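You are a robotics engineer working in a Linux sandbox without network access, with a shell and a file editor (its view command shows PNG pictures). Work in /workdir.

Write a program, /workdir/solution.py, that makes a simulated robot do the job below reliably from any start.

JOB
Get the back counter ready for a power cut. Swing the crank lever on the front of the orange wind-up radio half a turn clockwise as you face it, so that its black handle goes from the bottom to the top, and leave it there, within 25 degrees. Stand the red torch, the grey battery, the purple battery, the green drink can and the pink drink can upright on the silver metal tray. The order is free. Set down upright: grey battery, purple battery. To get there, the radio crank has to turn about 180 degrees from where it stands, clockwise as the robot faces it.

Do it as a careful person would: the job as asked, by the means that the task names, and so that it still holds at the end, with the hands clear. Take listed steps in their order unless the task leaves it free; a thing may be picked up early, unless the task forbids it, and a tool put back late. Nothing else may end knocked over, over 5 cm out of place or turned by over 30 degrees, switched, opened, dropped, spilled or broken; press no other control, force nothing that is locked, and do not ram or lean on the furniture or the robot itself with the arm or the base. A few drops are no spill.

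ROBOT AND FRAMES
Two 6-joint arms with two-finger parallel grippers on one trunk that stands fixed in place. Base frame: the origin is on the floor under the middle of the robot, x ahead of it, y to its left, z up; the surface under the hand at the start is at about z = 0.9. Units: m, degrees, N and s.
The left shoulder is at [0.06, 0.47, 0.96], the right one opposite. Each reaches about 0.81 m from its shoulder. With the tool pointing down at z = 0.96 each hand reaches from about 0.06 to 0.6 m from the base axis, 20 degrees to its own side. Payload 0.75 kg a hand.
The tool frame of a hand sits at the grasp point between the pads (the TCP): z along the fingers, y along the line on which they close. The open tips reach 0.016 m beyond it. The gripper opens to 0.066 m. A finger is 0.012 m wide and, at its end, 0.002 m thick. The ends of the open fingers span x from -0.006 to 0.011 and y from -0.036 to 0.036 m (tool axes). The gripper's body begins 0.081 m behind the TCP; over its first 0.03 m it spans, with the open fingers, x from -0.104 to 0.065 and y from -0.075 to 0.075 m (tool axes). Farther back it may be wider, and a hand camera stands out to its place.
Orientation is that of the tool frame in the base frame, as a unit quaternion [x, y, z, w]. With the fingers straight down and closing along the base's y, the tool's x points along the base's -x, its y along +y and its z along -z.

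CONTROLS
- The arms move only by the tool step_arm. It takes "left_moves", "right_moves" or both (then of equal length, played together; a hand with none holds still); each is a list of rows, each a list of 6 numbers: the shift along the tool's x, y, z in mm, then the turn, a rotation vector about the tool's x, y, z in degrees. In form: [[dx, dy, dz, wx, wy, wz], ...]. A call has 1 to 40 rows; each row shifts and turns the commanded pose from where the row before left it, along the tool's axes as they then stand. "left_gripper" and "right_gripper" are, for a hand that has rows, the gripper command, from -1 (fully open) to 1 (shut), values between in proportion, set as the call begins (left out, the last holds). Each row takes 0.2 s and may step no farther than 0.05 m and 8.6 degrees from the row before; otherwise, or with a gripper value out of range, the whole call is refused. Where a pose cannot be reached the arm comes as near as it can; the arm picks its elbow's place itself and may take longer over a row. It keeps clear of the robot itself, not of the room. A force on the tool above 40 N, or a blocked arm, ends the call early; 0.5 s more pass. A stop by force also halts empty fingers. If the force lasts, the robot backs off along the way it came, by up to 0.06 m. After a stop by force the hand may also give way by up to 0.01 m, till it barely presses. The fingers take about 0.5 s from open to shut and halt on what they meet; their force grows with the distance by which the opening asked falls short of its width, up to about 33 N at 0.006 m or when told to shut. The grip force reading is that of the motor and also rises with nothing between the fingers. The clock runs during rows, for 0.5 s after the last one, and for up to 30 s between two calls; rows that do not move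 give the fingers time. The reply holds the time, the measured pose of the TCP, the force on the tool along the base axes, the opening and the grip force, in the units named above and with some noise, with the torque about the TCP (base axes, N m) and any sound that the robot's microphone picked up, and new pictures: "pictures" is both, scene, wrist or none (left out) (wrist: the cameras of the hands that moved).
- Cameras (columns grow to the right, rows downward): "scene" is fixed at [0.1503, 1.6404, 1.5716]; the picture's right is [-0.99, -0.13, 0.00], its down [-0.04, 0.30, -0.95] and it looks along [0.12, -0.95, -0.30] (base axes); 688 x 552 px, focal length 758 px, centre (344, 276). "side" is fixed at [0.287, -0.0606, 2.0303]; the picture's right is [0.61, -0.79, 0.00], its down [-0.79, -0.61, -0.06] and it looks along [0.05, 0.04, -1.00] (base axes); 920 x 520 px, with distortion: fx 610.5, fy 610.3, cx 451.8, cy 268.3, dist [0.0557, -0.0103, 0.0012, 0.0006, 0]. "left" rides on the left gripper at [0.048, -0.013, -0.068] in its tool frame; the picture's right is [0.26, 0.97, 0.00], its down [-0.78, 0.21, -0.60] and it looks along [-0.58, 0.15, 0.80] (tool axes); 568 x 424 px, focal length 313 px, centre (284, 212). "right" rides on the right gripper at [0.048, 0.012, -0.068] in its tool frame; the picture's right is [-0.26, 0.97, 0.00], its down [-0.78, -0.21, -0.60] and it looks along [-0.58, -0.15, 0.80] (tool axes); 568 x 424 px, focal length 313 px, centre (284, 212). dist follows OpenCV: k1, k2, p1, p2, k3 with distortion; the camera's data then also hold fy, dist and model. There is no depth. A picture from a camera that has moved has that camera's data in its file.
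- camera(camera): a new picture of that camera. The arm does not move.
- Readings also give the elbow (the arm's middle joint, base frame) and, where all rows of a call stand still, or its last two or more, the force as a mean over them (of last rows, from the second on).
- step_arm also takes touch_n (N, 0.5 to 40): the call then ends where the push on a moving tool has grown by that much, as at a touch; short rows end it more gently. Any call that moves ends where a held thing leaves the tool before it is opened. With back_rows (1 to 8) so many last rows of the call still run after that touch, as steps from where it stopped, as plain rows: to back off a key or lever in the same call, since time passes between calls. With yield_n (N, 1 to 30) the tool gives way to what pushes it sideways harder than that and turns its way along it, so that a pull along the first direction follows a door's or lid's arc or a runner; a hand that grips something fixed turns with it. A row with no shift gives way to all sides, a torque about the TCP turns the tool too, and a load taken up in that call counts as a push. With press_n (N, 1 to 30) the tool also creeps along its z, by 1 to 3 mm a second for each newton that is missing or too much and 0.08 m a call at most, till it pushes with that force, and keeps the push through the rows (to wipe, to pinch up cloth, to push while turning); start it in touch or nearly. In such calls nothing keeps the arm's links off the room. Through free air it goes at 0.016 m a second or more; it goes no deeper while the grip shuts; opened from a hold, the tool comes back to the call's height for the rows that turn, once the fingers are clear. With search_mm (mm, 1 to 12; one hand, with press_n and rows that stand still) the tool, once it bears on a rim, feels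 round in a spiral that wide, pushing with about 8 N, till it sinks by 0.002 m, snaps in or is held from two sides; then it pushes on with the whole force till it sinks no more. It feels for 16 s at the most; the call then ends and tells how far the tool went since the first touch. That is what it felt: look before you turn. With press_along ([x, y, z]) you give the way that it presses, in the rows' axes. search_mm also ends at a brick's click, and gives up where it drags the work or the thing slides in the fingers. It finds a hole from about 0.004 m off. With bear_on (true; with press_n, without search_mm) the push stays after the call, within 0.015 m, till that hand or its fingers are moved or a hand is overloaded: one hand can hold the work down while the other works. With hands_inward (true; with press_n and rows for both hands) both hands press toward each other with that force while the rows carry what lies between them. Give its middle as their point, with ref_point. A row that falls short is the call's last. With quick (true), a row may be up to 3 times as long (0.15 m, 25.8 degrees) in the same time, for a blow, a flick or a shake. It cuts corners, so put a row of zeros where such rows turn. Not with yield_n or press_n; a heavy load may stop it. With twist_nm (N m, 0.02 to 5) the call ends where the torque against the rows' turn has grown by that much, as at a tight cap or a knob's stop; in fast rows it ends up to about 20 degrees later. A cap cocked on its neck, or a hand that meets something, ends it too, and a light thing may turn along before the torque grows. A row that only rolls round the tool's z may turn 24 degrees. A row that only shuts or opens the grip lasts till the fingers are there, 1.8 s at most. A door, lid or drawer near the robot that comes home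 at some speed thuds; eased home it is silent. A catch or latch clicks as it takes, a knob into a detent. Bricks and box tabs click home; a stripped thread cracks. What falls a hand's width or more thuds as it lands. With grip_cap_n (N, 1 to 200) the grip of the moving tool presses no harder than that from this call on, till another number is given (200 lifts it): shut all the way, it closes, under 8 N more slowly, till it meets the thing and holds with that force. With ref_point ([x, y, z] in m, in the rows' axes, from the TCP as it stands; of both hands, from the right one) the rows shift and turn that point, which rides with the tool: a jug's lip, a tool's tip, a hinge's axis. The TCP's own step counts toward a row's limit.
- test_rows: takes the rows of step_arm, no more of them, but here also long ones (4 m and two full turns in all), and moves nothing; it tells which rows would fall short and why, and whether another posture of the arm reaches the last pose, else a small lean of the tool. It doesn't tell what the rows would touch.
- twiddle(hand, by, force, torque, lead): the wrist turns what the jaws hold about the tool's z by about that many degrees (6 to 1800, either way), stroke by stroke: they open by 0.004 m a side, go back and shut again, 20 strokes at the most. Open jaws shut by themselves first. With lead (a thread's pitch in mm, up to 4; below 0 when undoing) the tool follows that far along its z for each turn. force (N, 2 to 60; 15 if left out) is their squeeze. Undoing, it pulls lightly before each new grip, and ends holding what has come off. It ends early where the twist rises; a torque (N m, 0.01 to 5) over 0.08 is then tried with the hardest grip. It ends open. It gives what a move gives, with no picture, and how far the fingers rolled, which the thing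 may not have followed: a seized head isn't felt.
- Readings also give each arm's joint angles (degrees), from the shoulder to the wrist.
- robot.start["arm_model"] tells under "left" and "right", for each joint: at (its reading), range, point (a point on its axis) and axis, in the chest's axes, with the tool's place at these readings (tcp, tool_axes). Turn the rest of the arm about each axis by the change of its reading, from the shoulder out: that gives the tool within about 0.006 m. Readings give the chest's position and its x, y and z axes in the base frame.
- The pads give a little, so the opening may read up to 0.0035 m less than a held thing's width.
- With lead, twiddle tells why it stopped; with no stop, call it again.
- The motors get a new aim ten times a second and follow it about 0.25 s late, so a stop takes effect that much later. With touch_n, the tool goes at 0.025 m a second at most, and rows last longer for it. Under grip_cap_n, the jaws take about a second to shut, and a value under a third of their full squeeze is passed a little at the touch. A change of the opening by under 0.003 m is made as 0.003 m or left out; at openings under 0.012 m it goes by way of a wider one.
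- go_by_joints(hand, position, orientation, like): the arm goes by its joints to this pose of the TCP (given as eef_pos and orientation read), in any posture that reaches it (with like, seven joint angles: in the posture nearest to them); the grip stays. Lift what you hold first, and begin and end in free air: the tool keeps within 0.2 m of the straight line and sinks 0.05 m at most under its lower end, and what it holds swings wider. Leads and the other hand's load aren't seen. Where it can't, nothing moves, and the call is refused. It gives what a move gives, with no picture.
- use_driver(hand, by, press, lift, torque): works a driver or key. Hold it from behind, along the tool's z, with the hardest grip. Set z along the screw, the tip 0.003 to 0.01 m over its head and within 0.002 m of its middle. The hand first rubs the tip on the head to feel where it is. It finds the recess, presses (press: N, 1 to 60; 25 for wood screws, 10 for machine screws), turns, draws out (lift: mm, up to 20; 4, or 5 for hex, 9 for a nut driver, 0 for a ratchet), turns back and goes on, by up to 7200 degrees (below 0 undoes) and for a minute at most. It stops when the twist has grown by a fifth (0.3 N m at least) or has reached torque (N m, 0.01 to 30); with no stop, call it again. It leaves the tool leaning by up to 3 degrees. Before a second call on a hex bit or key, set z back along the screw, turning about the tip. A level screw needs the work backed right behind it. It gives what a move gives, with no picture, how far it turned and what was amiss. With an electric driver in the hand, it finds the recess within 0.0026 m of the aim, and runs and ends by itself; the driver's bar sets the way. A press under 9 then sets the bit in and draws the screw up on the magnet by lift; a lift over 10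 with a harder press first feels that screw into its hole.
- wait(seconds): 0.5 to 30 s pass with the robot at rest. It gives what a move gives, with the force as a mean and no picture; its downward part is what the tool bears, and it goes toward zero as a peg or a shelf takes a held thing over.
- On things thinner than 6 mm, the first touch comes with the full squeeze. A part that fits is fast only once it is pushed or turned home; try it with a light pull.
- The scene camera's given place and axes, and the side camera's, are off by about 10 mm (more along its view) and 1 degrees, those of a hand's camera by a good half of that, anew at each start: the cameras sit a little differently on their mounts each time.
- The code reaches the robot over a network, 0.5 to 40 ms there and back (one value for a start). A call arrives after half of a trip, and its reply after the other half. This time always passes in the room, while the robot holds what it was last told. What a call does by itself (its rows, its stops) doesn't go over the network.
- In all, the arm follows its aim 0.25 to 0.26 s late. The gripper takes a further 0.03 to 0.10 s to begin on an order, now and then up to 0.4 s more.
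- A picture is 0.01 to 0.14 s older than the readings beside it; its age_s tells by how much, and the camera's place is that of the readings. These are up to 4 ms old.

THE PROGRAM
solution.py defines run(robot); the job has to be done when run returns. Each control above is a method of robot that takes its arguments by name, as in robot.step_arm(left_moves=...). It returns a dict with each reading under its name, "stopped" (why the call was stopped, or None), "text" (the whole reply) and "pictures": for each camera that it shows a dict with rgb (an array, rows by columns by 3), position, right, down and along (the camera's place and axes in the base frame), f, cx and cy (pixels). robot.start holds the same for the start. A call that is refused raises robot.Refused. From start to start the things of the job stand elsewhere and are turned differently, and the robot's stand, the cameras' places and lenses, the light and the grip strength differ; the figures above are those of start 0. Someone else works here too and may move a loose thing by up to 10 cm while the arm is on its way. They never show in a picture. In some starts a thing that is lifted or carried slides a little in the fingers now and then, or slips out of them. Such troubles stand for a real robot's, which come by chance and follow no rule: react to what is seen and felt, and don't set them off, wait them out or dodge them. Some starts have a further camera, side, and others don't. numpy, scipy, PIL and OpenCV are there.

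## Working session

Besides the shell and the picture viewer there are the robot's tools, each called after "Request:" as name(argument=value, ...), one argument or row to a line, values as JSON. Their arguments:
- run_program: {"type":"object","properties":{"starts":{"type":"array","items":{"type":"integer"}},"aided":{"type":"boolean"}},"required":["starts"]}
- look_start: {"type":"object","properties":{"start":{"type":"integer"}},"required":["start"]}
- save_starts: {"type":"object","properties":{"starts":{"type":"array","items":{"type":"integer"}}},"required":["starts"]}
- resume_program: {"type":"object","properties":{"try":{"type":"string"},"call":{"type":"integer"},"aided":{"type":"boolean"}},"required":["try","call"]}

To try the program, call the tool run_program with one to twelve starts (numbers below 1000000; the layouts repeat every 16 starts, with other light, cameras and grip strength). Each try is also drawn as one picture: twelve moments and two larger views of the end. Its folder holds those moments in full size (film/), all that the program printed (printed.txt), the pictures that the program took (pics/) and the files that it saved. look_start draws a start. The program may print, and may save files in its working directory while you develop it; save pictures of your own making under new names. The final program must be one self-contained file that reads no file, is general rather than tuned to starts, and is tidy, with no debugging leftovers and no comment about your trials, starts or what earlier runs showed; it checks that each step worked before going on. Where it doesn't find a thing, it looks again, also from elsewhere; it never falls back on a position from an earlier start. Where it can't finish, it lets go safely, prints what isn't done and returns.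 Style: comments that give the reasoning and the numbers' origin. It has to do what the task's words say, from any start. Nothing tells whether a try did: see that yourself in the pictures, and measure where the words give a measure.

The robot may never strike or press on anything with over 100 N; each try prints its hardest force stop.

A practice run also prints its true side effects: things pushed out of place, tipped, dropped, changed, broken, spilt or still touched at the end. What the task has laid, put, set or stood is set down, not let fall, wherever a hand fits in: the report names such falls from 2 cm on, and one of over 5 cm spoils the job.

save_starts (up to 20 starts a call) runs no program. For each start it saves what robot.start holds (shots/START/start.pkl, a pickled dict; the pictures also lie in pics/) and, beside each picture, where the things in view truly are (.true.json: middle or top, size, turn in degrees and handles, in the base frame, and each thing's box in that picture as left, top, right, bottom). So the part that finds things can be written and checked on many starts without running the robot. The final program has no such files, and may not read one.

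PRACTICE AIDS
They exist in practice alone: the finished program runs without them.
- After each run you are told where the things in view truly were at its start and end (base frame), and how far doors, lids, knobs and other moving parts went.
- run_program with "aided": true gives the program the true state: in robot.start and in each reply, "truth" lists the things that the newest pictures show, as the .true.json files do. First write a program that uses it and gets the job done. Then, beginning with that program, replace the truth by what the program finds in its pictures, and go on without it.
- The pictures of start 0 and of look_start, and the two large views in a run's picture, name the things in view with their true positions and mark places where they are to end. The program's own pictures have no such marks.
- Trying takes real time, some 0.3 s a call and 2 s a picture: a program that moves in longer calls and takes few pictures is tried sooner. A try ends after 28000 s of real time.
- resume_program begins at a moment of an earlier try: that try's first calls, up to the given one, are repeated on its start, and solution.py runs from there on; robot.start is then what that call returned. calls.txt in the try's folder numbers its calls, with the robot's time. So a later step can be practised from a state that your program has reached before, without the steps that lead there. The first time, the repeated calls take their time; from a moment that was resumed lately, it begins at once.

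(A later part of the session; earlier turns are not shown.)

```bash
cd /workdir && ls && wc -l src/*.py dev/hook.py && cat src/10_geom.py src/20_view.py src/30_solids.py
```

```text
__pycache__
dev
exp
pics
runs
shots
solution.py
src
src_v1
src_v2
start0
tools
view
   82 src/10_geom.py
  142 src/20_view.py
  204 src/30_solids.py
  150 src/40_fixtures.py
  132 src/50_reach.py
  118 src/60_scene.py
  176 src/70_plan.py
  119 src/80_arm.py
  286 src/90_job.py
   66 dev/hook.py
 1475 total
from collections import namedtuple

import cv2
import numpy as np
from scipy.spatial.transform import Rotation

TOP = 0.9                       # height of the counter
UP = np.array([0.0, 0.0, 1.0])
HANDS = ("left", "right")
SHOULDER = {"left": np.array([0.06, 0.47, 0.96]), "right": np.array([0.06, -0.47, 0.96])}
INWARD = {"left": -1, "right": 1}   # sign of the azimuths that point toward the other arm
OPEN = 0.066                    # widest opening of a gripper
RNG = np.random.default_rng(0)


# ---------------------------------------------------------------- geometry

def unit(v):
    return v / (np.linalg.norm(v, axis=-1, keepdims=True) + 1e-12)


def turn(vector):
    """Rotation matrix of a rotation vector in radians."""
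    return cv2.Rodrigues(np.asarray(vector, float).reshape(3))[0]


def turn_vector(matrix):
    return Rotation.from_matrix(matrix).as_rotvec()


def tool_axes(poses):
    """Axes of poses given as (x, y, z, azimuth, lean, roll): the fingers lean from straight down
    toward the azimuth, and with no roll they close along a level line."""
    azimuth, lean, roll = (np.radians(poses[..., k:k + 1]) for k in (3, 4, 5))
    ahead = np.cos(azimuth) * [1, 0, 0] + np.sin(azimuth) * [0, 1, 0]
    left, z = np.cross(UP, ahead), np.sin(lean) * ahead - np.cos(lean) * UP
    x = np.cross(left, z)
    return np.stack([np.cos(roll) * x + np.sin(roll) * left, np.cos(roll) * left - np.sin(roll) * x, z], -1)


def make_poses(points, azimuth, lean, roll=0.0):
    return np.stack(np.broadcast_arrays(*np.moveaxis(points, -1, 0), azimuth, lean, roll), -1).astype(float)


def shifted(poses, shift):
    return poses + np.concatenate([shift, 0 * shift], -1)


def backed(poses, distance):
    return shifted(poses, -distance * tool_axes(poses)[..., 2])


def heading(vector):
    return np.degrees(np.arctan2(vector[..., 1], vector[..., 0]))


def at_height(points, z):
    level = np.asarray(points, float)[..., :2]
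    return np.concatenate([level, np.full_like(level[..., :1], z)], -1)


def level_distance(a, b):
    return float(np.hypot(a[0] - b[0], a[1] - b[1]))


def ramp(x, zero, one):
    return np.clip((x - zero) / (one - zero), 0, 1)


def maximise(score, start, spread, rounds, samples=192):
    """Cross-entropy search: (best value, best row) of a function that scores many rows at once."""
    mean, root = np.array(start, float), np.diag(spread)
    best = mean
    for _ in range(rounds):
        rows = mean + RNG.normal(size=(samples, len(mean))) @ root.T
        rows[0] = best
        values = score(rows)
        elite = rows[np.argsort(-values)[:samples // 8]]
        best, steps, mean = elite[0], elite - mean, elite.mean(0)
        root = np.linalg.cholesky(0.5 * steps.T @ steps / len(steps) + 0.25 * root @ root.T)
    return float(values.max()), best


# ---------------------------------------------------------------- pictures

DIRECTIONS = 12     # edge directions that are told apart


def log_colours(rgb, blur):
    """Log brightness, log red/green and log green/blue. The ratios hardly change with the light;
    the 14 keeps the grain of dark pixels out of them."""
    x = np.log(cv2.GaussianBlur(rgb.astype(np.float32), (0, 0), blur) + 14)
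    return x.mean(2), x[..., 0] - x[..., 1], x[..., 1] - x[..., 2]


def colour_maps(rgb):
    """How much each pixel is of each colour, 0 to 1. The limits lie between the ratios that the
    paints show: wood (0.3, 0.45), radio (0.63, 0.8), torch (1.25, 0.1), pink can (0.65, 0.15),
    purple cell (0.55, -0.7), bare metal and grey (0.05, 0.05)."""
    light, rg, gb = log_colours(rgb, 1.2)
    lit = ramp(light, 3.6, 4.0)
    grey = ramp(np.hypot(rg - 0.04, 1.3 * (gb - 0.04)), 0.3, 0.17) * lit
    return {
        "grey": grey,
        "dark grey": grey * ramp(light - np.percentile(light, 80), -0.15, -0.35),
        "red": ramp(rg, 0.7, 0.9) * ramp(gb, 0.65, 0.45),
        "pink": ramp(rg, 0.38, 0.5) * ramp(rg, 1.0, 0.85) * ramp(rg - gb, 0.03, 0.2) * ramp(gb, -0.3, -0.15),
        "green": ramp(0.35 * gb - rg, 0.0, 0.15) * ramp(gb, 0.1, 0.25),
        "purple": ramp(gb, -0.05, -0.3) * ramp(rg, 0.0, 0.15),
        "orange": ramp(rg, 0.42, 0.52) * ramp(gb, 0.52, 0.66),
        "blue": ramp(rg, -0.1, -0.25) * ramp(gb, -0.15, -0.3),
        "black": ramp(light, 4.4, 4.0) * ramp(np.hypot(rg, gb), 0.55, 0.35),
    }


def edge_maps(rgb):
    """One map for each direction, near 1 on the ridge of an edge that runs that way."""
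    x = cv2.GaussianBlur(rgb.astype(np.float32), (0, 0), 0.9)
    light = x.mean(2)
    layers = np.dstack([light, 1.5 * cv2.GaussianBlur(np.diff(x, axis=2), (0, 0), 0.9)])
    ambient = 8 * (cv2.GaussianBlur(light, (0, 0), 4)[..., None] + 14)     # 8 is Sobel's gain
    gx = cv2.Sobel(layers, cv2.CV_32F, 1, 0) / ambient
    gy = cv2.Sobel(layers, cv2.CV_32F, 0, 1) / ambient
    xx, yy, xy = (gx * gx).sum(2), (gy * gy).sum(2), (gx * gy).sum(2)
    energy = xx + yy + 1e-9
    # A slope of 3 % a pixel counts half: more than the wood's grain, less than any outline.
    ridge = (energy / cv2.dilate(energy, np.ones((3, 3), np.uint8))) ** 2 * energy / (energy + 0.03 ** 2)
    angles = np.arange(DIRECTIONS, dtype=np.float32) * np.float32(2 * np.pi / DIRECTIONS)
    return [ridge * np.clip(((xx - yy) * np.cos(a) + 2 * xy * np.sin(a)) / energy, 0, 1) ** 4 for a in angles]


def finger_outlines(width):
    """Corners of each finger as its hand's camera sees it (tool frame): the outer edge, the tip
    and the inner edge. Triangulated from pictures at several openings."""
    corners = np.array([[0.0147, 0.0206, -0.0285], [0.0055, 0.0015, 0.016],
                        [-0.0043, 0.0, 0.016], [-0.0195, 0.004, -0.0285]]) + [0, width / 2, 0]
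    return corners, corners * [1, -1, 1]


class View:
    """A picture of a hand's camera, made ready for matching models against it."""

    def __init__(self, picture, pose, width, mount):
        self.rgb, self.focal = picture["rgb"], picture["f"]
        self.centre = np.array([picture["cx"], picture["cy"]])
        self.axes = np.array([picture["right"], picture["down"], picture["along"]]).T
        self.tcp, self.tool = pose
        self.eye = np.array(picture["position"]) + self.tool @ mount
        self.colours = colour_maps(self.rgb)
        self.edges = {}
        free = np.zeros(self.rgb.shape[:2], np.uint8)
        free[1:-1, 1:-1] = 1
        for corners in finger_outlines(width):
            a, b, c, d = self.project(self.tcp + corners @ self.tool.T)
            cv2.fillPoly(free, [np.int32([b + 6 * (a - b), b, c, c + 6 * (d - c)])], 0)
        self.free = cv2.erode(free, np.ones((7, 7), np.uint8))

    def project(self, points):
        local = (points - self.eye) @ self.axes
        return local[..., :2] / np.maximum(local[..., 2:], 0.002) * self.focal + self.centre

    def index(self, pixels):
        rows, columns = self.free.shape
        return (np.clip(pixels[..., 1], 0, rows - 1).astype(int),
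                np.clip(pixels[..., 0], 0, columns - 1).astype(int))

    def shows(self, point):
        return (abs(self.project(point) - self.centre) < self.centre).all()

    def edges_at(self, shrink, wide):
        """Edge maps of the picture made 2**shrink times smaller, with narrow or wide ridges."""
        if (shrink, wide) not in self.edges:
            maps = edge_maps(cv2.resize(self.rgb, None, fx=0.5 ** shrink, fy=0.5 ** shrink,
                                        interpolation=cv2.INTER_AREA))
            disc = cv2.getStructuringElement(cv2.MORPH_ELLIPSE, (5, 5))
            self.edges[shrink, False] = np.array([1.4 * cv2.GaussianBlur(m, (0, 0), 0.7) for m in maps])
            # Lettering is edge all over once widened, so half of the neighbourhood's mean is taken off.
            self.edges[shrink, True] = np.array([1.3 * cv2.GaussianBlur(m, (0, 0), 1.5) - 0.65 * cv2.blur(m, (19, 19))
                                                 for m in (cv2.dilate(m, disc) for m in maps)])
        return self.edges[shrink, wide]

    def edge_match(self, points, tangents, weights, shrink, wide):
        """(share of an outline that lies on edges, share of it that is in sight)."""
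        pixels = self.project(points)
        along = self.project(points + 0.01 * tangents) - pixels
        weights = weights * np.sqrt(np.hypot(along[..., 0], along[..., 1]))
        direction = np.round(np.arctan2(along[..., 0], -along[..., 1]) * DIRECTIONS / np.pi).astype(int)
        i, j = self.index(pixels)
        seen = weights * self.free[i, j] / (weights.sum(-1, keepdims=True) + 1e-9)
        found = self.edges_at(shrink, wide)[direction % DIRECTIONS, i >> shrink, j >> shrink]
        return (seen * found).sum(-1), seen.sum(-1)

    def colour_match(self, colour, points, weights=1.0):
        """(share of the points that show a colour, share of them that is in sight)."""
        i, j = self.index(self.project(points))
        weights = np.broadcast_to(weights, i.shape)
        seen = weights * self.free[i, j] / (weights.sum(-1, keepdims=True) + 1e-9)
        return (seen * self.colours[colour][i, j]).sum(-1), seen.sum(-1)


def fit_mount(pictures, pose):
    """How far the camera sits from its given place (tool frame), told by where the black fingers
    show. Several pictures are merged, so that the ground behind the fingers is bright all round."""
    merged = dict(pictures[-1], rgb=np.percentile([p["rgb"] for p in pictures], 75, axis=0))
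    view = View(merged, pose, OPEN, np.zeros(3))
    dark = (1 / (1 + (merged["rgb"].max(2) / 100) ** 6)).astype(np.float32)
    points, normals = [], []
    for side, (a, b, c, d) in zip((-1, 1), finger_outlines(OPEN)):
        for start, end, count in ((b + 0.6 * (a - b), b, 20), (b, c, 10), (c, c + 0.8 * (d - c), 20)):
            line = view.tcp + np.linspace(start, end, count) @ view.tool.T
            du, dv = unit(view.project(line[-1]) - view.project(line[0]))
            points += list(line)
            normals += [[side * dv, -side * du]] * count
    points, normals, mount = np.array(points), np.array(normals), np.zeros(3)
    for blur, spread in ((12, 0.006), (4, 0.002), (1.5, 0.0006)):
        soft = cv2.GaussianBlur(dark, (0, 0), blur)

        def contrast(mounts):
            pixels = view.project(points - (mounts @ view.tool.T)[:, None])
            return (soft[view.index(pixels - blur * normals)] - soft[view.index(pixels + blur * normals)]).mean(1)

        quality, mount = maximise(contrast, mount, [spread] * 3, 8)
    return quality, mount


# ---------------------------------------------------------------- the things that stand

class Solid:
    """A shape that is round about an axis.

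    sides: (radius, height, radius, height) of each stretch of its profile.
    rings: (radius, height, face, weight) of each circle that shows as an edge; face is 1 or -1
           where it bounds an end face, whose far half shows from that end as well.
    head:  (radius, height) of a wide part that can hide the rest.
    """

    def __init__(self, sides, rings, head=None):
        self.sides, self.head = np.array(sides), head
        self.radius, self.height = self.sides[:, [0, 2]].max(), max(ring[1] for ring in rings)
        samples = []
        for r0, z0, r1, z1 in sides:
            count = max(2, round((z1 - z0) / 0.006))
            samples += [(r0 + (r1 - r0) * t, z0 + (z1 - z0) * t, (r1 - r0) / (z1 - z0), (z1 - z0) / count)
                        for t in (np.arange(count) + 0.5) / count]
        self.profile = np.array(samples).T
        self.rings = np.array([(*ring, a) for ring in rings for a in (np.arange(24) + 0.5) * np.pi / 12]).T

    def frame(self, eye, foot, axis):
        """Axes with z along the shape and x toward the camera, and the camera's x and z in them."""
        level = ((eye - foot) * axis).sum(-1, keepdims=True)
        toward = eye - foot - level * axis
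        away = np.linalg.norm(toward, axis=-1, keepdims=True) + 1e-9
        return np.stack([toward / away, np.cross(axis, toward / away), axis], -2), away, level

    def in_sight(self, local, away, level):
        if self.head is None:
            return 1.0
        x, y, z = np.moveaxis(local, -1, 0)
        t = (self.head[1] - z) / (level - z + 1e-9)
        return ~((t > 0.002) & (t < 1) & (np.hypot(x + (away - x) * t, y * (1 - t)) < self.head[0]))

    def outline(self, eye, foot, axis):
        """Points, tangents and weights of the edges that show, for many poses at once."""
        axes, away, level = self.frame(eye, foot, axis)
        r, z, slope, step = self.profile
        cos = np.clip((r + slope * (level - z)) / away, -1, 1)     # where the line of sight grazes it
        sin, one = np.sqrt(1 - cos * cos), np.ones_like(cos)
        points = [np.stack([r * cos, s * r * sin, z * one], -1) for s in (1, -1)]
        tangents = [np.stack([slope * cos, s * slope * sin, one], -1) * step[:, None] for s in (1, -1)]
        weights = [sin > 0.2] * 2
        r, z, face, weight, a = self.rings
        each = np.ones_like(away)[..., None]
        points.append(np.stack([r * np.cos(a), r * np.sin(a), z], -1) * each)
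        tangents.append(np.stack([-r * np.sin(a), r * np.cos(a), 0 * a], -1) * each * np.pi / 12)
        weights.append(weight * ((np.cos(a) * away > r) | (face * (level - z) > 0)))
        points, tangents, weights = (np.concatenate(x, 1) for x in (points, tangents, weights))
        return foot[:, None] + points @ axes, tangents @ axes, weights * self.in_sight(points, away, level)

    def band(self, eye, foot, axis, low, high):
        """Points on the surface between two heights and points just beside it, each with weights."""
        axes, away, level = self.frame(eye, foot, axis)
        if low == high:     # the top face, which shows from above only
            around = np.arange(8) * np.pi / 4
            for radii in ((0.3, 0.65), (1.25,)):
                local = np.array([[r * self.radius * np.cos(a), r * self.radius * np.sin(a), low]
                                  for r in radii for a in around])
                yield foot[:, None] + local @ axes, 1.0
            return
        z = np.linspace(low, high, max(2, round((high - low) / 0.015)))
        r = np.interp(z, self.profile[1], self.profile[0])
        graze = np.arccos(np.clip(r / away, 0, 1))
        for grow, shares in ((0.0, (-0.6, -0.3, 0.0, 0.3, 0.6)), (0.005, (-1, 1))):
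            local = np.concatenate([np.stack([(r + grow) * np.cos(s * graze), (r + grow) * np.sin(s * graze),
                                              z + 0 * graze], -1) for s in shares], 1)
            yield foot[:, None] + local @ axes, self.in_sight(local, away, level)


# Profiles as measured in close pictures.
CAN = Solid([(0.029, 0.0094, 0.029, 0.1186), (0.029, 0.1186, 0.0263, 0.126)],
            [(0.029, 0.0094, -1, 0.7), (0.029, 0.0175, 0, 1.0), (0.029, 0.1175, 0, 1.0), (0.0263, 0.127, 0, 0.5),
             (0.024, 0.134, 1, 1.3)])
TORCH = Solid([(0.0178, 0.0, 0.0178, 0.014), (0.0167, 0.014, 0.0167, 0.07), (0.0157, 0.07, 0.0157, 0.1043),
               (0.0157, 0.1043, 0.0256, 0.126), (0.0256, 0.126, 0.0256, 0.1385), (0.0265, 0.1385, 0.0265, 0.15)],
              [(0.0178, 0.0, -1, 1.0), (0.0265, 0.1385, 0, 1.0), (0.0265, 0.15, 1, 0.7)], head=(0.0265, 0.1385))
CELL = Solid([(0.0165, 0.0, 0.0165, 0.0585)], [(0.0165, 0.0, -1, 1.0), (0.0163, 0.0585, 1, 1.0)])

# Each thing's shape, and its colours as (colour, from height, to height, weight). The cans'
# labels are partly cream and mirror the wood, so their own colour weighs more where it shows.
LOOKS = {
    "red torch": (TORCH, [("red", 0.005, 0.132, 0.75), ("black", 0.141, 0.148, 0.25)]),
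    "grey battery": (CELL, [("dark grey", 0.006, 0.052, 1.0)]),
    "purple battery": (CELL, [("purple", 0.006, 0.055, 1.0)]),
    "green can": (CAN, [("green", 0.022, 0.114, 0.7), ("pink", 0.022, 0.114, -0.7), ("grey", 0.131, 0.131, 0.7)]),
    "pink can": (CAN, [("pink", 0.022, 0.114, 0.6), ("green", 0.022, 0.114, -0.7), ("grey", 0.131, 0.131, 0.7)]),
}
TILT_ERROR = 0.04       # radians by which a hand's camera usually differs from its reading
PRIOR = 0.004           # what a pose one usual error off costs, as a share of the outline
COUNTER_GRID = np.mgrid[0.22:0.8:0.006, -0.9:0.9:0.006].reshape(2, -1).T


def colour_score(view, name, foot, axis):
    """High where a thing in this pose shows its colours and what lies beside it doesn't."""
    solid, bands = LOOKS[name]
    total = 0.0
    for colour, low, high, weight in bands:
        inside, beside = solid.band(view.eye, foot, axis, low, high)
        found, seen = view.colour_match(colour, *inside)
        total = total + weight * found / np.maximum(seen, 0.6)
        if weight > 0:
            found, seen = view.colour_match(colour, *beside)
            total = total - 0.6 * weight * found / np.maximum(seen, 0.3)
    return total


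def peaks(rows, values, apart, count):
    """The best rows whose first two columns lie apart from each other."""
    chosen, values = [], values.copy()
    while len(chosen) < count and len(values) and values.max() > 0.3:
        chosen.append(rows[values.argmax()])
        values[np.linalg.norm(rows[:, :2] - chosen[-1][:2], axis=1) < apart] = -1
    return chosen


class Sighting:
    """Where one picture shows a thing.

    foot, axis:  its pose as the hand's readings would have it; the fingers go by this.
    place:       its middle on the counter, with the camera's tilt taken out.
    error:       how far that may be off.
    """

    def __init__(self, view, name, foot, axis, place, expected):
        solid = LOOKS[name][0]
        self.name, self.foot, self.axis, self.place = name, foot, axis, place
        middle = foot + axis * solid.height / 2
        self.range = np.linalg.norm(middle - view.eye)
        self.error = 0.003 + TILT_ERROR * np.linalg.norm(middle - view.tcp)
        points, tangents, weights = solid.outline(view.eye, foot[None], axis[None])
        edges, seen = view.edge_match(points, tangents, weights, shrink_for(view, solid, middle, 110), False)
        self.seen = float(seen[0])
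        self.enough = self.seen > (0.33 if expected else 0.6)      # less of it will do where it is known to be
        self.edges = float(edges[0]) / max(self.seen, 0.45 if expected else 0.6)
        self.colour = float(colour_score(view, name, foot[None], axis[None])[0])
        self.score = self.edges + 0.5 * self.colour
        self.hull = cv2.convexHull(np.float32(np.clip(view.project(points[0]), -2000, 2000)))

    def overlap(self, other):
        """The share of this one's patch in the picture that the other's covers."""
        return cv2.intersectConvexConvex(self.hull, other.hull)[0] / (cv2.contourArea(self.hull) + 1e-6)


def shrink_for(view, solid, middle, pixels):
    """How often to halve the picture till the thing is no wider than so many pixels."""
    width = 2 * solid.radius * view.focal / np.linalg.norm(middle - view.eye)
    return int(np.clip(np.ceil(np.log2(width / pixels)), 0, 2))


def fit_standing(view, name, seed, trust=None):
    """Fit an upright thing near a seed. The rows are x and y, a stretch along the line of sight
    and two tilts, which stand for the error in the camera's reading."""
    solid = LOOKS[name][0]

    def poses(rows):
        middle = np.c_[rows[:, :2], np.full(len(rows), TOP + solid.height / 2)]
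        middle = view.eye + (middle - view.eye) * np.exp(rows[:, 2:3])
        axis = unit(np.c_[rows[:, 3:], np.ones(len(rows))])
        foot = middle - axis * solid.height / 2
        return foot, axis, foot + np.cross(np.cross(axis, UP), foot - view.tcp)

    def score(rows, pixels, wide):
        foot, axis, place = poses(rows)
        shrink = shrink_for(view, solid, at_height(seed, TOP + solid.height / 2), pixels)
        edges, seen = view.edge_match(*solid.outline(view.eye, foot, axis), shrink, wide)
        odd = (rows[:, 3:] ** 2).sum(1) / TILT_ERROR ** 2 + ((place[:, 2] - TOP) / 0.007) ** 2
        if trust:
            odd += ((place[:, :2] - seed[:2]) ** 2).sum(1) / trust ** 2
        return edges + 0.3 * (1 - seen) + 0.3 * colour_score(view, name, foot, axis) - PRIOR * odd

    step = solid.radius / 3
    best, row = -9.0, None
    for _ in range(3):      # labels hold many edges, so one search alone can get stuck
        _, rough = maximise(lambda rows: score(rows, 60, True), [*seed[:2], 0, 0, 0], [step, step, 0.04, 0.03, 0.03], 6)
        value, fine = maximise(lambda rows: score(rows, 110, False), rough, [0.001, 0.001, 0.02, 0.02, 0.02], 7, 128)
        if value > best:
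            best, row = value, fine
        if best < 0.42:     # not worth another search
            break
    return Sighting(view, name, *(x[0] for x in poses(row[None])), expected=bool(trust))


def standing_seeds(view, name):
    """Places on the counter where the colours suggest the thing."""
    solid, bands = LOOKS[name]
    feet = np.c_[COUNTER_GRID, np.full(len(COUNTER_GRID), TOP)]
    feet = feet[np.linalg.norm(feet - view.eye, axis=1) < 0.8]
    colour = "grey" if solid is CAN else bands[0][0]
    heights = np.array([0.92, 0.96, 1.0] if solid is CAN else [0.25, 0.5, 0.75]) * solid.height
    feet = feet[view.colour_match(colour, feet[:, None] + heights[:, None] * UP)[0] > 0.25]
    if not len(feet):
        return []
    axis = np.tile(UP, (len(feet), 1))
    values = colour_score(view, name, feet, axis)
    feet, axis, values = (x[np.argsort(-values)[:600]] for x in (feet, axis, values))
    shrinks = np.array([shrink_for(view, solid, foot + UP * solid.height / 2, 45) for foot in feet])
    for shrink in set(shrinks):
        k = shrinks == shrink
        values[k] = 0.5 * values[k] + view.edge_match(*solid.outline(view.eye, feet[k], axis[k]), shrink, True)[0]
    return peaks(feet, values, 1.2 * solid.radius, 3)
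```

```bash
cd /workdir && cat src/40_fixtures.py src/50_reach.py src/60_scene.py
```

```text
# ---------------------------------------------------------------- tray, boxes and radio

# Colour, length, width and height of the tray and of the two boxes that a hand could meet.
BOXES = {"tray": ("grey", 0.39, 0.27, 0.018), "basket": ("red", 0.345, 0.255, 0.065),
         "cash box": ("blue", 0.168, 0.25, 0.085)}


def box_score(views, name, rows, margins):
    """For rows of (x, y, yaw): how much of the box's border shows its colour inside and another
    outside, summed over the views."""
    colour, length, width, height = BOXES[name]
    along, across = np.linspace(-0.43, 0.43, 10) * length, np.linspace(-0.4, 0.4, 7) * width
    border = np.array([(u, s * width / 2, 0, s) for s in (1, -1) for u in along]
                      + [(s * length / 2, v, s, 0) for s in (1, -1) for v in across])
    phase = np.exp(1j * rows[:, 2:3])
    centre = rows[:, :1] + 1j * rows[:, 1:2]
    edge, outward = centre + phase * (border[:, 0] + 1j * border[:, 1]), phase * (border[:, 2] + 1j * border[:, 3])
    total = np.zeros(len(rows))
    for view in views:
        # The outline runs along the foot of the sides that face the camera and the top of the others.
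        facing = ((view.eye[0] + 1j * view.eye[1] - edge) * outward.conj()).real > 0
        z = TOP + height * np.where(facing, name == "tray", 1.0)
        for margin in margins:
            inner, outer = (view.index(view.project(np.stack([p.real, p.imag, z], -1)))
                            for p in (edge - margin * outward, edge + margin * outward))
            shade = view.colours[colour]
            total += (view.free[inner] * view.free[outer] * (shade[inner] - shade[outer])).mean(1) / len(margins)
        core = centre + 0.5 * (edge - centre)
        found, seen = view.colour_match(colour, np.stack([core.real, core.imag, 0 * z + TOP + height / 2], -1))
        total -= 0.5 * (seen - found)
    return total


def fit_box(views, name, near=None):
    """(score, (x, y, yaw)) of a box anywhere on the counter, or close to an earlier pose."""
    if near is None:
        rows = np.mgrid[0.32:0.8:0.025, -0.95:1.0:0.025, 0:np.pi:np.pi / 14].reshape(3, -1).T
        middles = np.c_[rows[:, :2], np.full(len(rows), TOP + 0.02)][:, None]
        around = np.array([[0.05, 0, 0], [-0.05, 0, 0], [0, 0.05, 0], [0, -0.05, 0]])
        rows = rows[sum(view.colour_match(BOXES[name][0], middles + around)[0] for view in views) > 0.4]
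    else:
        rows = near + np.mgrid[-0.12:0.121:0.02, -0.12:0.121:0.02, -0.6:0.61:0.15].reshape(3, -1).T
    if not len(rows):
        return 0.0, None
    values = np.concatenate([box_score(views, name, part, [0.025]) for part in np.array_split(rows, 1 + len(rows) // 3000)])
    margins = [0.005, 0.012, 0.02]
    return max((maximise(lambda rows: box_score(views, name, rows, margins), seed, [0.015, 0.015, 0.1], 8, 128)
                for seed in peaks(rows, values + 1, 0.04, 3)), key=lambda result: result[0])


# The radio is bolted square to the counter. Its parts are given from the crank's pivot on its
# front, as measured in close pictures.
PIVOT_HEIGHT = 0.985
CRANK_RADIUS = 0.05
KNOB_DEPTH = 0.066      # from the front to the middle of the black handle
HUB_FRONT, KNOB_FRONT, LEVER_FRONT, LEVER_HALF = 0.024, 0.074, 0.0226, 0.0092
KNOB = Solid([(0.0104, 0.0, 0.0104, 0.018)], [(0.0104, 0.0, 0, 0.5), (0.0104, 0.018, 1, 1.0)])
HUB = Solid([(0.0141, 0.0, 0.0141, 0.01)], [(0.0141, 0.01, 1, 1.0)])
PANELS = [(-0.038, 0.0312, 0.0725, 0.0915),     # display: y from and to, z from and to
          (0.0694, 0.1326, 0.0826, 0.094),      # name plate
          (0.08, 0.14, -0.0726, 0.0008)]        # grille
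ORANGE_SPOTS = np.array([[0, y, z] for y in (-0.055, -0.03, 0.035, 0.06) for z in (-0.06, -0.03, 0.03, 0.055)]
                        + [[0, y, 0.018] for y in (0.085, 0.125)] + [[0, 0.05, 0.085], [0, -0.052, 0.08]])


def crank_arm(degrees):
    """From the pivot toward the handle; 0 is down, and clockwise as the robot faces it passes +y."""
    angle = np.radians(degrees)
    return np.stack([0 * angle, np.sin(angle), -np.cos(angle)], -1)


def handle_offset(degrees):
    return CRANK_RADIUS * crank_arm(degrees) - [KNOB_DEPTH, 0, 0]


def radio_colours(view, pivot, axes):
    """High where the front is orange, and its panels and what lies beside it aren't."""
    def orange(local):
        found, seen = view.colour_match("orange", pivot[:, None] + np.asarray(local, float) @ axes)
        return found + 0.3 * (1 - seen)

    beyond = [[0.04, y, z] for y in (-0.13, 0.2) for z in (-0.04, 0.04)] + [[0, y, -0.105] for y in (-0.03, 0.1)]
    total = orange(ORANGE_SPOTS) - 0.5 * orange(beyond) - 0.3 * orange([[-HUB_FRONT, 0, 0]])
    for y0, y1, z0, z1 in PANELS:
        total -= 0.2 * orange([[0, y0 + t * (y1 - y0), (z0 + z1) / 2] for t in (0.15, 0.5, 0.85)])
    return total


def radio_outline(view, pivot, axes, angle):
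    """Points, tangents and weights of the panels' borders, the hub, the lever and the handle."""
    corners = np.array([[[0, y0, z0], [0, y1, z0], [0, y1, z1], [0, y0, z1]] for y0, y1, z0, z1 in PANELS])
    lines = np.roll(corners, -1, 1) - corners
    local = (corners + np.linspace(0.1, 0.9, 5)[:, None, None, None] * lines).reshape(-1, 3)
    parts = [(pivot[:, None] + local @ axes, np.tile(lines.reshape(-1, 3) / 5, (5, 1)) @ axes,
              np.full((len(pivot), len(local)), 0.7))]
    out = -axes[:, 0]
    arm, side = ((crank_arm(a)[:, None] @ axes)[:, 0] for a in (angle, angle + 90))
    parts.append(HUB.outline(view.eye, pivot + (HUB_FRONT - HUB.height) * out, out))
    parts.append(KNOB.outline(view.eye, pivot + CRANK_RADIUS * arm + (KNOB_FRONT - KNOB.height) * out, out))
    reach = np.linspace(0.017, 0.037, 6)[:, None]
    for s in (1, -1):
        line = (pivot + LEVER_FRONT * out + s * LEVER_HALF * side)[:, None] + reach * arm[:, None]
        parts.append((line, 0 * line + 0.004 * arm[:, None], np.ones(line.shape[:2])))
    return [np.concatenate(x, 1) for x in zip(*parts)]


class RadioSighting:
    """The radio in one picture, looked for anywhere or within `trust` of a known pivot.

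    place:   its pivot, with the camera's tilt taken out.
    handle:  the black handle as the hand's readings would have it.
    angle:   the crank's angle against the radio's own panels.
    """

    def __init__(self, view, near=None, trust=0.01):
        seed = near
        if near is None:
            grid = np.mgrid[0.55:0.85:0.012, -0.45:0.45:0.008, -0.032:0.033:0.008].reshape(3, -1).T + PIVOT_HEIGHT * UP
            seed = grid[radio_colours(view, grid, np.eye(3)).argmax()]
        shrink = int(CRANK_RADIUS * view.focal / np.linalg.norm(seed - view.eye) > 50)

        def poses(rows):
            pivot, axes = rows[:, :3], Rotation.from_rotvec(rows[:, 3:6]).as_matrix().transpose(0, 2, 1)
            handle = pivot + (handle_offset(rows[:, 6])[:, None] @ axes)[:, 0]
            return pivot, axes, handle, view.tcp + (axes @ (pivot - view.tcp)[..., None])[..., 0]

        def score(rows, shrink, wide):
            pivot, axes, handle, place = poses(rows)
            edges, seen = view.edge_match(*radio_outline(view, pivot, axes, rows[:, 6]), shrink, wide)
            black = view.colour_match("black", handle[:, None] + 0.005 * np.r_[np.eye(3), -np.eye(3)])[0]
            odd = (rows[:, 3:6] ** 2).sum(1) / TILT_ERROR ** 2 + ((place[:, 2] - PIVOT_HEIGHT) / 0.01) ** 2
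            if near is not None:
                odd += ((place - near)[:, :2] ** 2).sum(1) / trust ** 2
            return edges + 0.3 * (1 - seen) + 0.3 * radio_colours(view, pivot, axes) + 0.15 * black - PRIOR * odd

        # Every eighth of a turn is tried, so the angle doesn't depend on what the hand believes it did.
        results = [(0.0, np.array([*seed, 0, 0, 0, angle])) for angle in range(0, 360, 45)]
        for keep, level, wide, spread in ((8, shrink, True, [0.01, 0.007, 0.007, 0.03, 0.03, 0.03, 15]),
                                          (3, 0, True, [0.004, 0.002, 0.002, 0.02, 0.02, 0.02, 8]),
                                          (3, 0, False, [0.002, 0.001, 0.001, 0.02, 0.02, 0.02, 4])):
            results = sorted((maximise(lambda rows: score(rows, level, wide), row, spread, 9) for _, row in results[:keep]),
                             key=lambda result: -result[0])
        row = results[0][1]
        pivot, axes, handle, place = poses(row[None])
        edges, seen = view.edge_match(*radio_outline(view, pivot, axes, row[None, 6]), 0, False)
        self.score = float(edges[0]) / max(float(seen[0]), 0.5)
        self.angle = (row[6] + 90) % 360 - 90
        self.handle, self.place = handle[0], at_height(place[0], PIVOT_HEIGHT)
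        self.error = 0.003 + TILT_ERROR * np.linalg.norm(pivot[0] - view.tcp)

# ---------------------------------------------------------------- reach and clearance

UPPER_ARM, FOREARM, WRIST_TO_TCP = 0.3059, 0.3, 0.2     # from robot.start["arm_model"]
SAG = 0.012     # how far under its command a moving hand may well be


def risk(gap):
    """Cost of a gap: 1 at a touch, and falling by e with each usual error of the hand's place."""
    return np.exp(np.minimum(-gap / 0.008, 6))


def arm_shape(hand, poses):
    """Elbow and wrist for tool poses, and how much reach is left (m; a joint's degree counts 2 mm)."""
    x, y, z = np.moveaxis(tool_axes(poses * [1, 1, 1, 1, 1, 0]), -1, 0)
    wrist = poses[..., :3] - WRIST_TO_TCP * z
    span = wrist - SHOULDER[hand]
    length, out = np.linalg.norm(span, axis=-1), unit(span * [1, 1, 0])
    pitch = np.arccos(span[..., 2] / length) - np.arccos(
        np.clip((UPPER_ARM ** 2 + length ** 2 - FOREARM ** 2) / (2 * UPPER_ARM * length), -1, 1))
    elbow = SHOULDER[hand] + UPPER_ARM * (np.sin(pitch)[..., None] * out + np.cos(pitch)[..., None] * UP)
    forearm, side = unit(wrist - elbow), np.cross(UP, out)
    bend = np.degrees(np.arccos(np.clip((forearm * z).sum(-1), -1, 1)))
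    swivel = np.degrees(np.arctan2((z * side).sum(-1), (z * np.cross(side, forearm)).sum(-1)))
    roll = np.degrees(np.arctan2((forearm * y).sum(-1), -(forearm * x).sum(-1))) + poses[..., 5]
    # The wrist also keeps away from being straight, where it would have to flip over.
    degrees = np.min([81 - np.degrees(pitch), 126 - bend, bend - 5, 125 - abs(swivel), 175 - abs(roll)], 0)
    # Near a straight elbow, its friction reads as a force that can stop the arm in free air.
    short = UPPER_ARM + FOREARM - 0.002 - length
    spare = np.min([2 * short, 0.6 * short, span[..., 0] - 0.03, length - 0.15, 0.002 * degrees], 0)
    return elbow, wrist, spare


def braced(hand, pose, force):
    """The (point, axes) to command so that the tool, held at a pose, pushes with a force. The joints
    give way like springs; their N m a radian are fitted to the lag that the readings show."""
    point, axes = pose[:3], tool_axes(pose)
    elbow, wrist, _ = arm_shape(hand, pose)
    shoulder, forearm = SHOULDER[hand], unit(wrist - elbow)
    side = unit(np.cross(UP, wrist - shoulder))
    for joint, axis, stiffness in ((wrist, unit(np.cross(forearm, axes[:, 2])), 60), (wrist, forearm, 60),
                                   (elbow, side, 250), (shoulder, side, 190), (shoulder, UP, 210)):
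        give = turn(axis * (np.cross(pose[:3] - joint, force) @ axis) / stiffness)
        point, axes = joint + give @ (point - joint), give @ axes
    return point, axes


def hand_balls(hand, width):
    """Balls (x, y, z, radius in the tool frame) that cover the fingers, the body and the camera."""
    finger = [(0.002, 0.002, 0.009, 0.006), (0.001, 0.005, -0.005, 0.01), (0, 0.008, -0.022, 0.015),
              (0, 0.015, -0.042, 0.021), (0, 0.02, -0.065, 0.025)]
    body = [(-0.008, 0.055, -0.1, 0.024), (0.016, 0.055, -0.1, 0.022), (0, 0.025, -0.105, 0.03)]
    return np.array([(x, s * (width / 2 + y), z, r) for x, y, z, r in finger for s in (1, -1)]
                    + [(x, s * y, z, r) for x, y, z, r in body for s in (1, -1)]
                    + [(0.053, 0.013 * INWARD[hand], -0.076, 0.016), (0.042, 0.013 * INWARD[hand], -0.1, 0.016),
                       (-0.082, 0, -0.103, 0.03), (-0.065, 0, -0.12, 0.028), (-0.035, 0, -0.13, 0.025),
                       (0, 0, -0.135, 0.035), (0, 0, -0.165, 0.035), (0, 0, -0.2, 0.035)])


def prism(middle, half=(0, 0), radius=0.0, bottom=0.0, top=TOP, yaw=0.0):
    """An upright obstacle: a rectangle grown by a radius."""
    return (float(middle[0]), float(middle[1]), yaw, *half, radius, bottom, top)


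class Sweep:
    """The room that an arm takes at many poses."""

    def __init__(self, hand, poses, balls):
        tcp, axes = poses[..., :3], tool_axes(poses)
        elbow, wrist, self.spare = arm_shape(hand, poses)
        forearm = wrist[..., None, :] + np.linspace(0.15, 1, 7)[:, None] * (elbow - wrist)[..., None, :]
        centres = np.concatenate([tcp[..., None, :] + balls[:, :3] @ np.swapaxes(axes, -1, -2), forearm], -2)
        self.x, self.y, self.z = np.ascontiguousarray(np.moveaxis(centres, -1, 0), np.float32)
        self.radii = np.float32(np.r_[balls[:, 3], np.full(7, 0.035)])

    def gap(self, obstacle):
        """Least distance to a prism, for each pose."""
        x, y, yaw, half_x, half_y, radius, bottom, top = np.float32(obstacle)
        u, v = self.x - x, self.y - y
        if half_x or half_y:
            u, v = (np.maximum(abs(u * np.cos(yaw) + v * np.sin(yaw)) - half_x, 0),
                    np.maximum(abs(v * np.cos(yaw) - u * np.sin(yaw)) - half_y, 0))
        level, over = np.sqrt(u * u + v * v) - radius, np.maximum(self.z - top, bottom - self.z)
        outside = np.sqrt(np.maximum(level, 0) ** 2 + np.maximum(over, 0) ** 2)
        return (outside + np.minimum(np.maximum(level, over), 0) - self.radii).min(-1)

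    def cost(self, obstacles):
        return risk(self.spare) + sum(risk(self.gap(obstacle)) for obstacle in obstacles)


def to_polar(hand, poses):
    """Poses as (radius, bearing, z, azimuth less bearing, lean, roll) about the arm's shoulder.
    Straight lines in these numbers are what the arm does most easily."""
    span = poses[..., :3] - SHOULDER[hand]
    polar = poses.copy()
    polar[..., 0], polar[..., 1] = np.hypot(span[..., 0], span[..., 1]), heading(span)
    polar[..., 3] -= polar[..., 1]
    return polar


def from_polar(hand, polar):
    poses, bearing = np.array(polar, float), np.radians(np.asarray(polar)[..., 1])
    poses[..., 3] += poses[..., 1]
    poses[..., :2] = SHOULDER[hand][:2] + poses[..., :1] * np.stack([np.cos(bearing), np.sin(bearing)], -1)
    return poses


def find_route(hand, start, goal, balls, obstacles, edge=None):
    """Poses from start to goal by way of two free corners. For a load, the counter's edge is given:
    it stays behind that and low where it can, so that it comes to no harm if it slips."""
    ends = to_polar(hand, np.array([start, goal]))
    metres = np.array([1, np.radians(ends[:, 0].mean()), 1, 0.002, 0.002, 0.001])

    def routes(rows, count):
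        corners = ends[0] + np.array([[0], [0.2], [0.8], [1]]) * (ends[1] - ends[0]) + np.zeros((len(rows), 1, 1))
        corners[:, 1:3, :5] += rows.reshape(-1, 2, 5) / metres[:5]
        corners[..., 2] = np.maximum(corners[..., 2], ends[:, 2].min())
        legs = corners[:, :3, None] + np.linspace(0, 1, count + 1)[1:, None] * np.diff(corners, axis=1)[:, :, None]
        lengths = np.linalg.norm(np.diff(corners, axis=1) * metres, axis=-1)
        return from_polar(hand, legs.reshape(len(rows), -1, 6)), np.repeat(lengths / count, count, 1)

    def score(rows):
        poses, steps = routes(rows, 9)
        cost = Sweep(hand, shifted(poses, -SAG * UP), balls).cost(obstacles)
        if edge is not None:
            cost += 0.4 * ramp(poses[..., 2] - ends[:, 2].max(), 0, 0.04) + 0.5 * ramp(poses[..., 0] - edge, 0.07, 0)
        return -cost.max(1) - ((cost + 0.02) * steps).sum(1) / 0.05

    spread = np.tile([0.04, 0.04, 0.03, 0.02, 0.01], 2)
    searches = [maximise(score, np.tile([inward, 0, up, 0, 0], 2), spread, 8, 64) for inward, up in ((0, 0), (-0.04, 0.1))]
    row = max([(score(np.zeros((1, 10)))[0] + 0.05, np.zeros(10)), *searches], key=lambda result: result[0])[1]
    return routes(row[None], 9)[0][0]

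# ---------------------------------------------------------------- what is known of the counter

class Thing:
    """One of the five things: where it is believed to be, and how far that may be off."""

    def __init__(self, name, place, error):
        self.name, self.solid, self.place, self.error = name, LOOKS[name][0], place, error
        self.failed = []    # grasps that didn't work
        self.lost = False

    def prism(self):
        return prism(self.place, radius=self.solid.radius + 0.5 * self.error, top=TOP + self.solid.height)


class Scene:
    """What is known of the counter, kept up to date from every picture."""

    def __init__(self):
        self.things, self.boxes = {}, {}
        self.tray = self.pivot = None
        self.pivot_error, self.angle = 0.03, 0.0

    def from_tray(self, local):
        spots = self.tray[0] + 1j * self.tray[1] + np.exp(1j * self.tray[2]) * (local[..., 0] + 1j * local[..., 1])
        return np.stack([spots.real, spots.imag, TOP + 0 * spots.real], -1)

    def to_tray(self, place):
        local = (place[0] - self.tray[0] + 1j * (place[1] - self.tray[1])) * np.exp(-1j * self.tray[2])
        return np.array([local.real, local.imag])

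    def edge(self):
        """The counter's front edge; the radio is bolted down 0.435 behind it."""
        return self.pivot[0] - 0.435

    def prisms(self, *left_out):
        return {name: thing.prism() for name, thing in self.things.items() if name not in left_out}

    def fixtures(self, crank=True):
        """Everything but the five things. The counter's height is known better than any seen place,
        so it is given a few millimetres low, which weighs its gap accordingly."""
        x, y, _ = self.pivot
        found = [prism((x + 0.1, 0), (0.53, 2), top=TOP - 0.006),
                 prism((x + 0.3, 0), (0.1, 2), top=3),                                  # wall
                 prism((x + 0.2, y + 0.7), (0.1, 0.4), bottom=1.15, top=3),             # key cabinet
                 prism((x + 0.044, y + 0.035), (0.044, 0.105), top=1.085),              # radio
                 prism((x + 0.08, y + 0.035), (0.01, 0.105), top=1.22),                 # its aerial
                 prism((x - 0.012, y + 0.11), radius=0.018, bottom=1.02, top=1.05)]     # its power switch
        if crank:
            side = CRANK_RADIUS * crank_arm(self.angle)[1] / 2
            found.append(prism((x - 0.04, y + side), (0.04, 0.012 + abs(side)), top=PIVOT_HEIGHT + 0.062))
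        for name, pose in self.boxes.items():
            _, length, width, height = BOXES[name]
            found.append(prism(pose, (length / 2, width / 2), radius=0.015, top=TOP + height, yaw=pose[2]))
        for local, half in (((0.187, 0), (0.008, 0.13)), ((0, 0.127), (0.19, 0.008))):
            found += [prism(self.from_tray(s * np.array(local)), half, top=TOP + 0.016, yaw=self.tray[2]) for s in (1, -1)]
        return found

    def on_tray(self, name):
        thing = self.things.get(name)
        return bool(thing and not thing.lost and (abs(self.to_tray(thing.place)) < TRAY_FLOOR - thing.solid.radius + 0.008).all())

    def plausible(self, sighting):
        """Clear enough, not a part of the radio, and no farther off than someone may have moved it."""
        x, y, _ = sighting.place - self.pivot
        thing = self.things.get(sighting.name)
        return (sighting.score > 0.62 and sighting.enough and sighting.range < 0.7
                and not (x > -0.03 and abs(y - 0.035) < 0.15 + x)
                and (thing is None or thing.lost or level_distance(sighting.place, thing.place) < 0.15))

    def sightings(self, view):
        """The best reading of one picture: no thing twice, and no two things in one patch of it."""
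        rated = []
        for name in LOOKS:
            seeds, thing = standing_seeds(view, name), self.things.get(name)
            if thing and view.shows(thing.place + 0.8 * thing.solid.height * UP):
                rated.append((0.1, fit_standing(view, name, thing.place, thing.error + 0.005)))
            rated += [(0.0, fit_standing(view, name, seed)) for seed in seeds]
        kept = []
        for _, sighting in sorted(rated, key=lambda entry: -entry[0] - entry[1].score):
            if self.plausible(sighting) and not any(
                    other.name == sighting.name or sighting.overlap(other) > 0.55
                    or level_distance(other.place, sighting.place) < 0.03 for other in kept):
                kept.append(sighting)
        return kept

    def see_things(self, views):
        """Take in what some pictures show of the five things. Gives the nearest sighting of each."""
        found, nearest = [sighting for view in views for sighting in self.sightings(view)], {}
        for name in LOOKS:
            own = [sighting for sighting in found if sighting.name == name]
            groups = [[b for b in own if level_distance(a.place, b.place) < 1.5 * (a.error + b.error)] for a in own]
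            group = max(groups, key=lambda group: sum((s.score - 0.5) / s.error for s in group), default=None)
            if not group:
                continue
            place = np.average([s.place for s in group], 0, [s.error ** -2 for s in group])
            place, error = at_height(place, TOP), min(sighting.error for sighting in group)
            thing = self.things.get(name)
            if thing and not thing.lost and level_distance(place, thing.place) < 1.2 * (error + thing.error):
                thing.place = np.average([place, thing.place], 0, [error ** -2, thing.error ** -2])
                thing.error = min(error, thing.error)
            elif max(sighting.score for sighting in group) > 0.72:      # a new place needs more proof
                thing = self.things.setdefault(name, Thing(name, place, error))
                thing.place, thing.error, thing.lost = place, error, False
            else:
                continue
            nearest[name] = min(group, key=lambda sighting: sighting.error)
        return nearest

    def see_radio(self, view):
        """Take in the radio if the picture shows it clearly."""
        sighting = RadioSighting(view, self.pivot, self.pivot_error + 0.005)
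        if sighting.score < 0.42:
            return None
        if sighting.error < self.pivot_error + 0.002:
            self.pivot, self.pivot_error = sighting.place, sighting.error
        self.angle = sighting.angle
        return sighting
```

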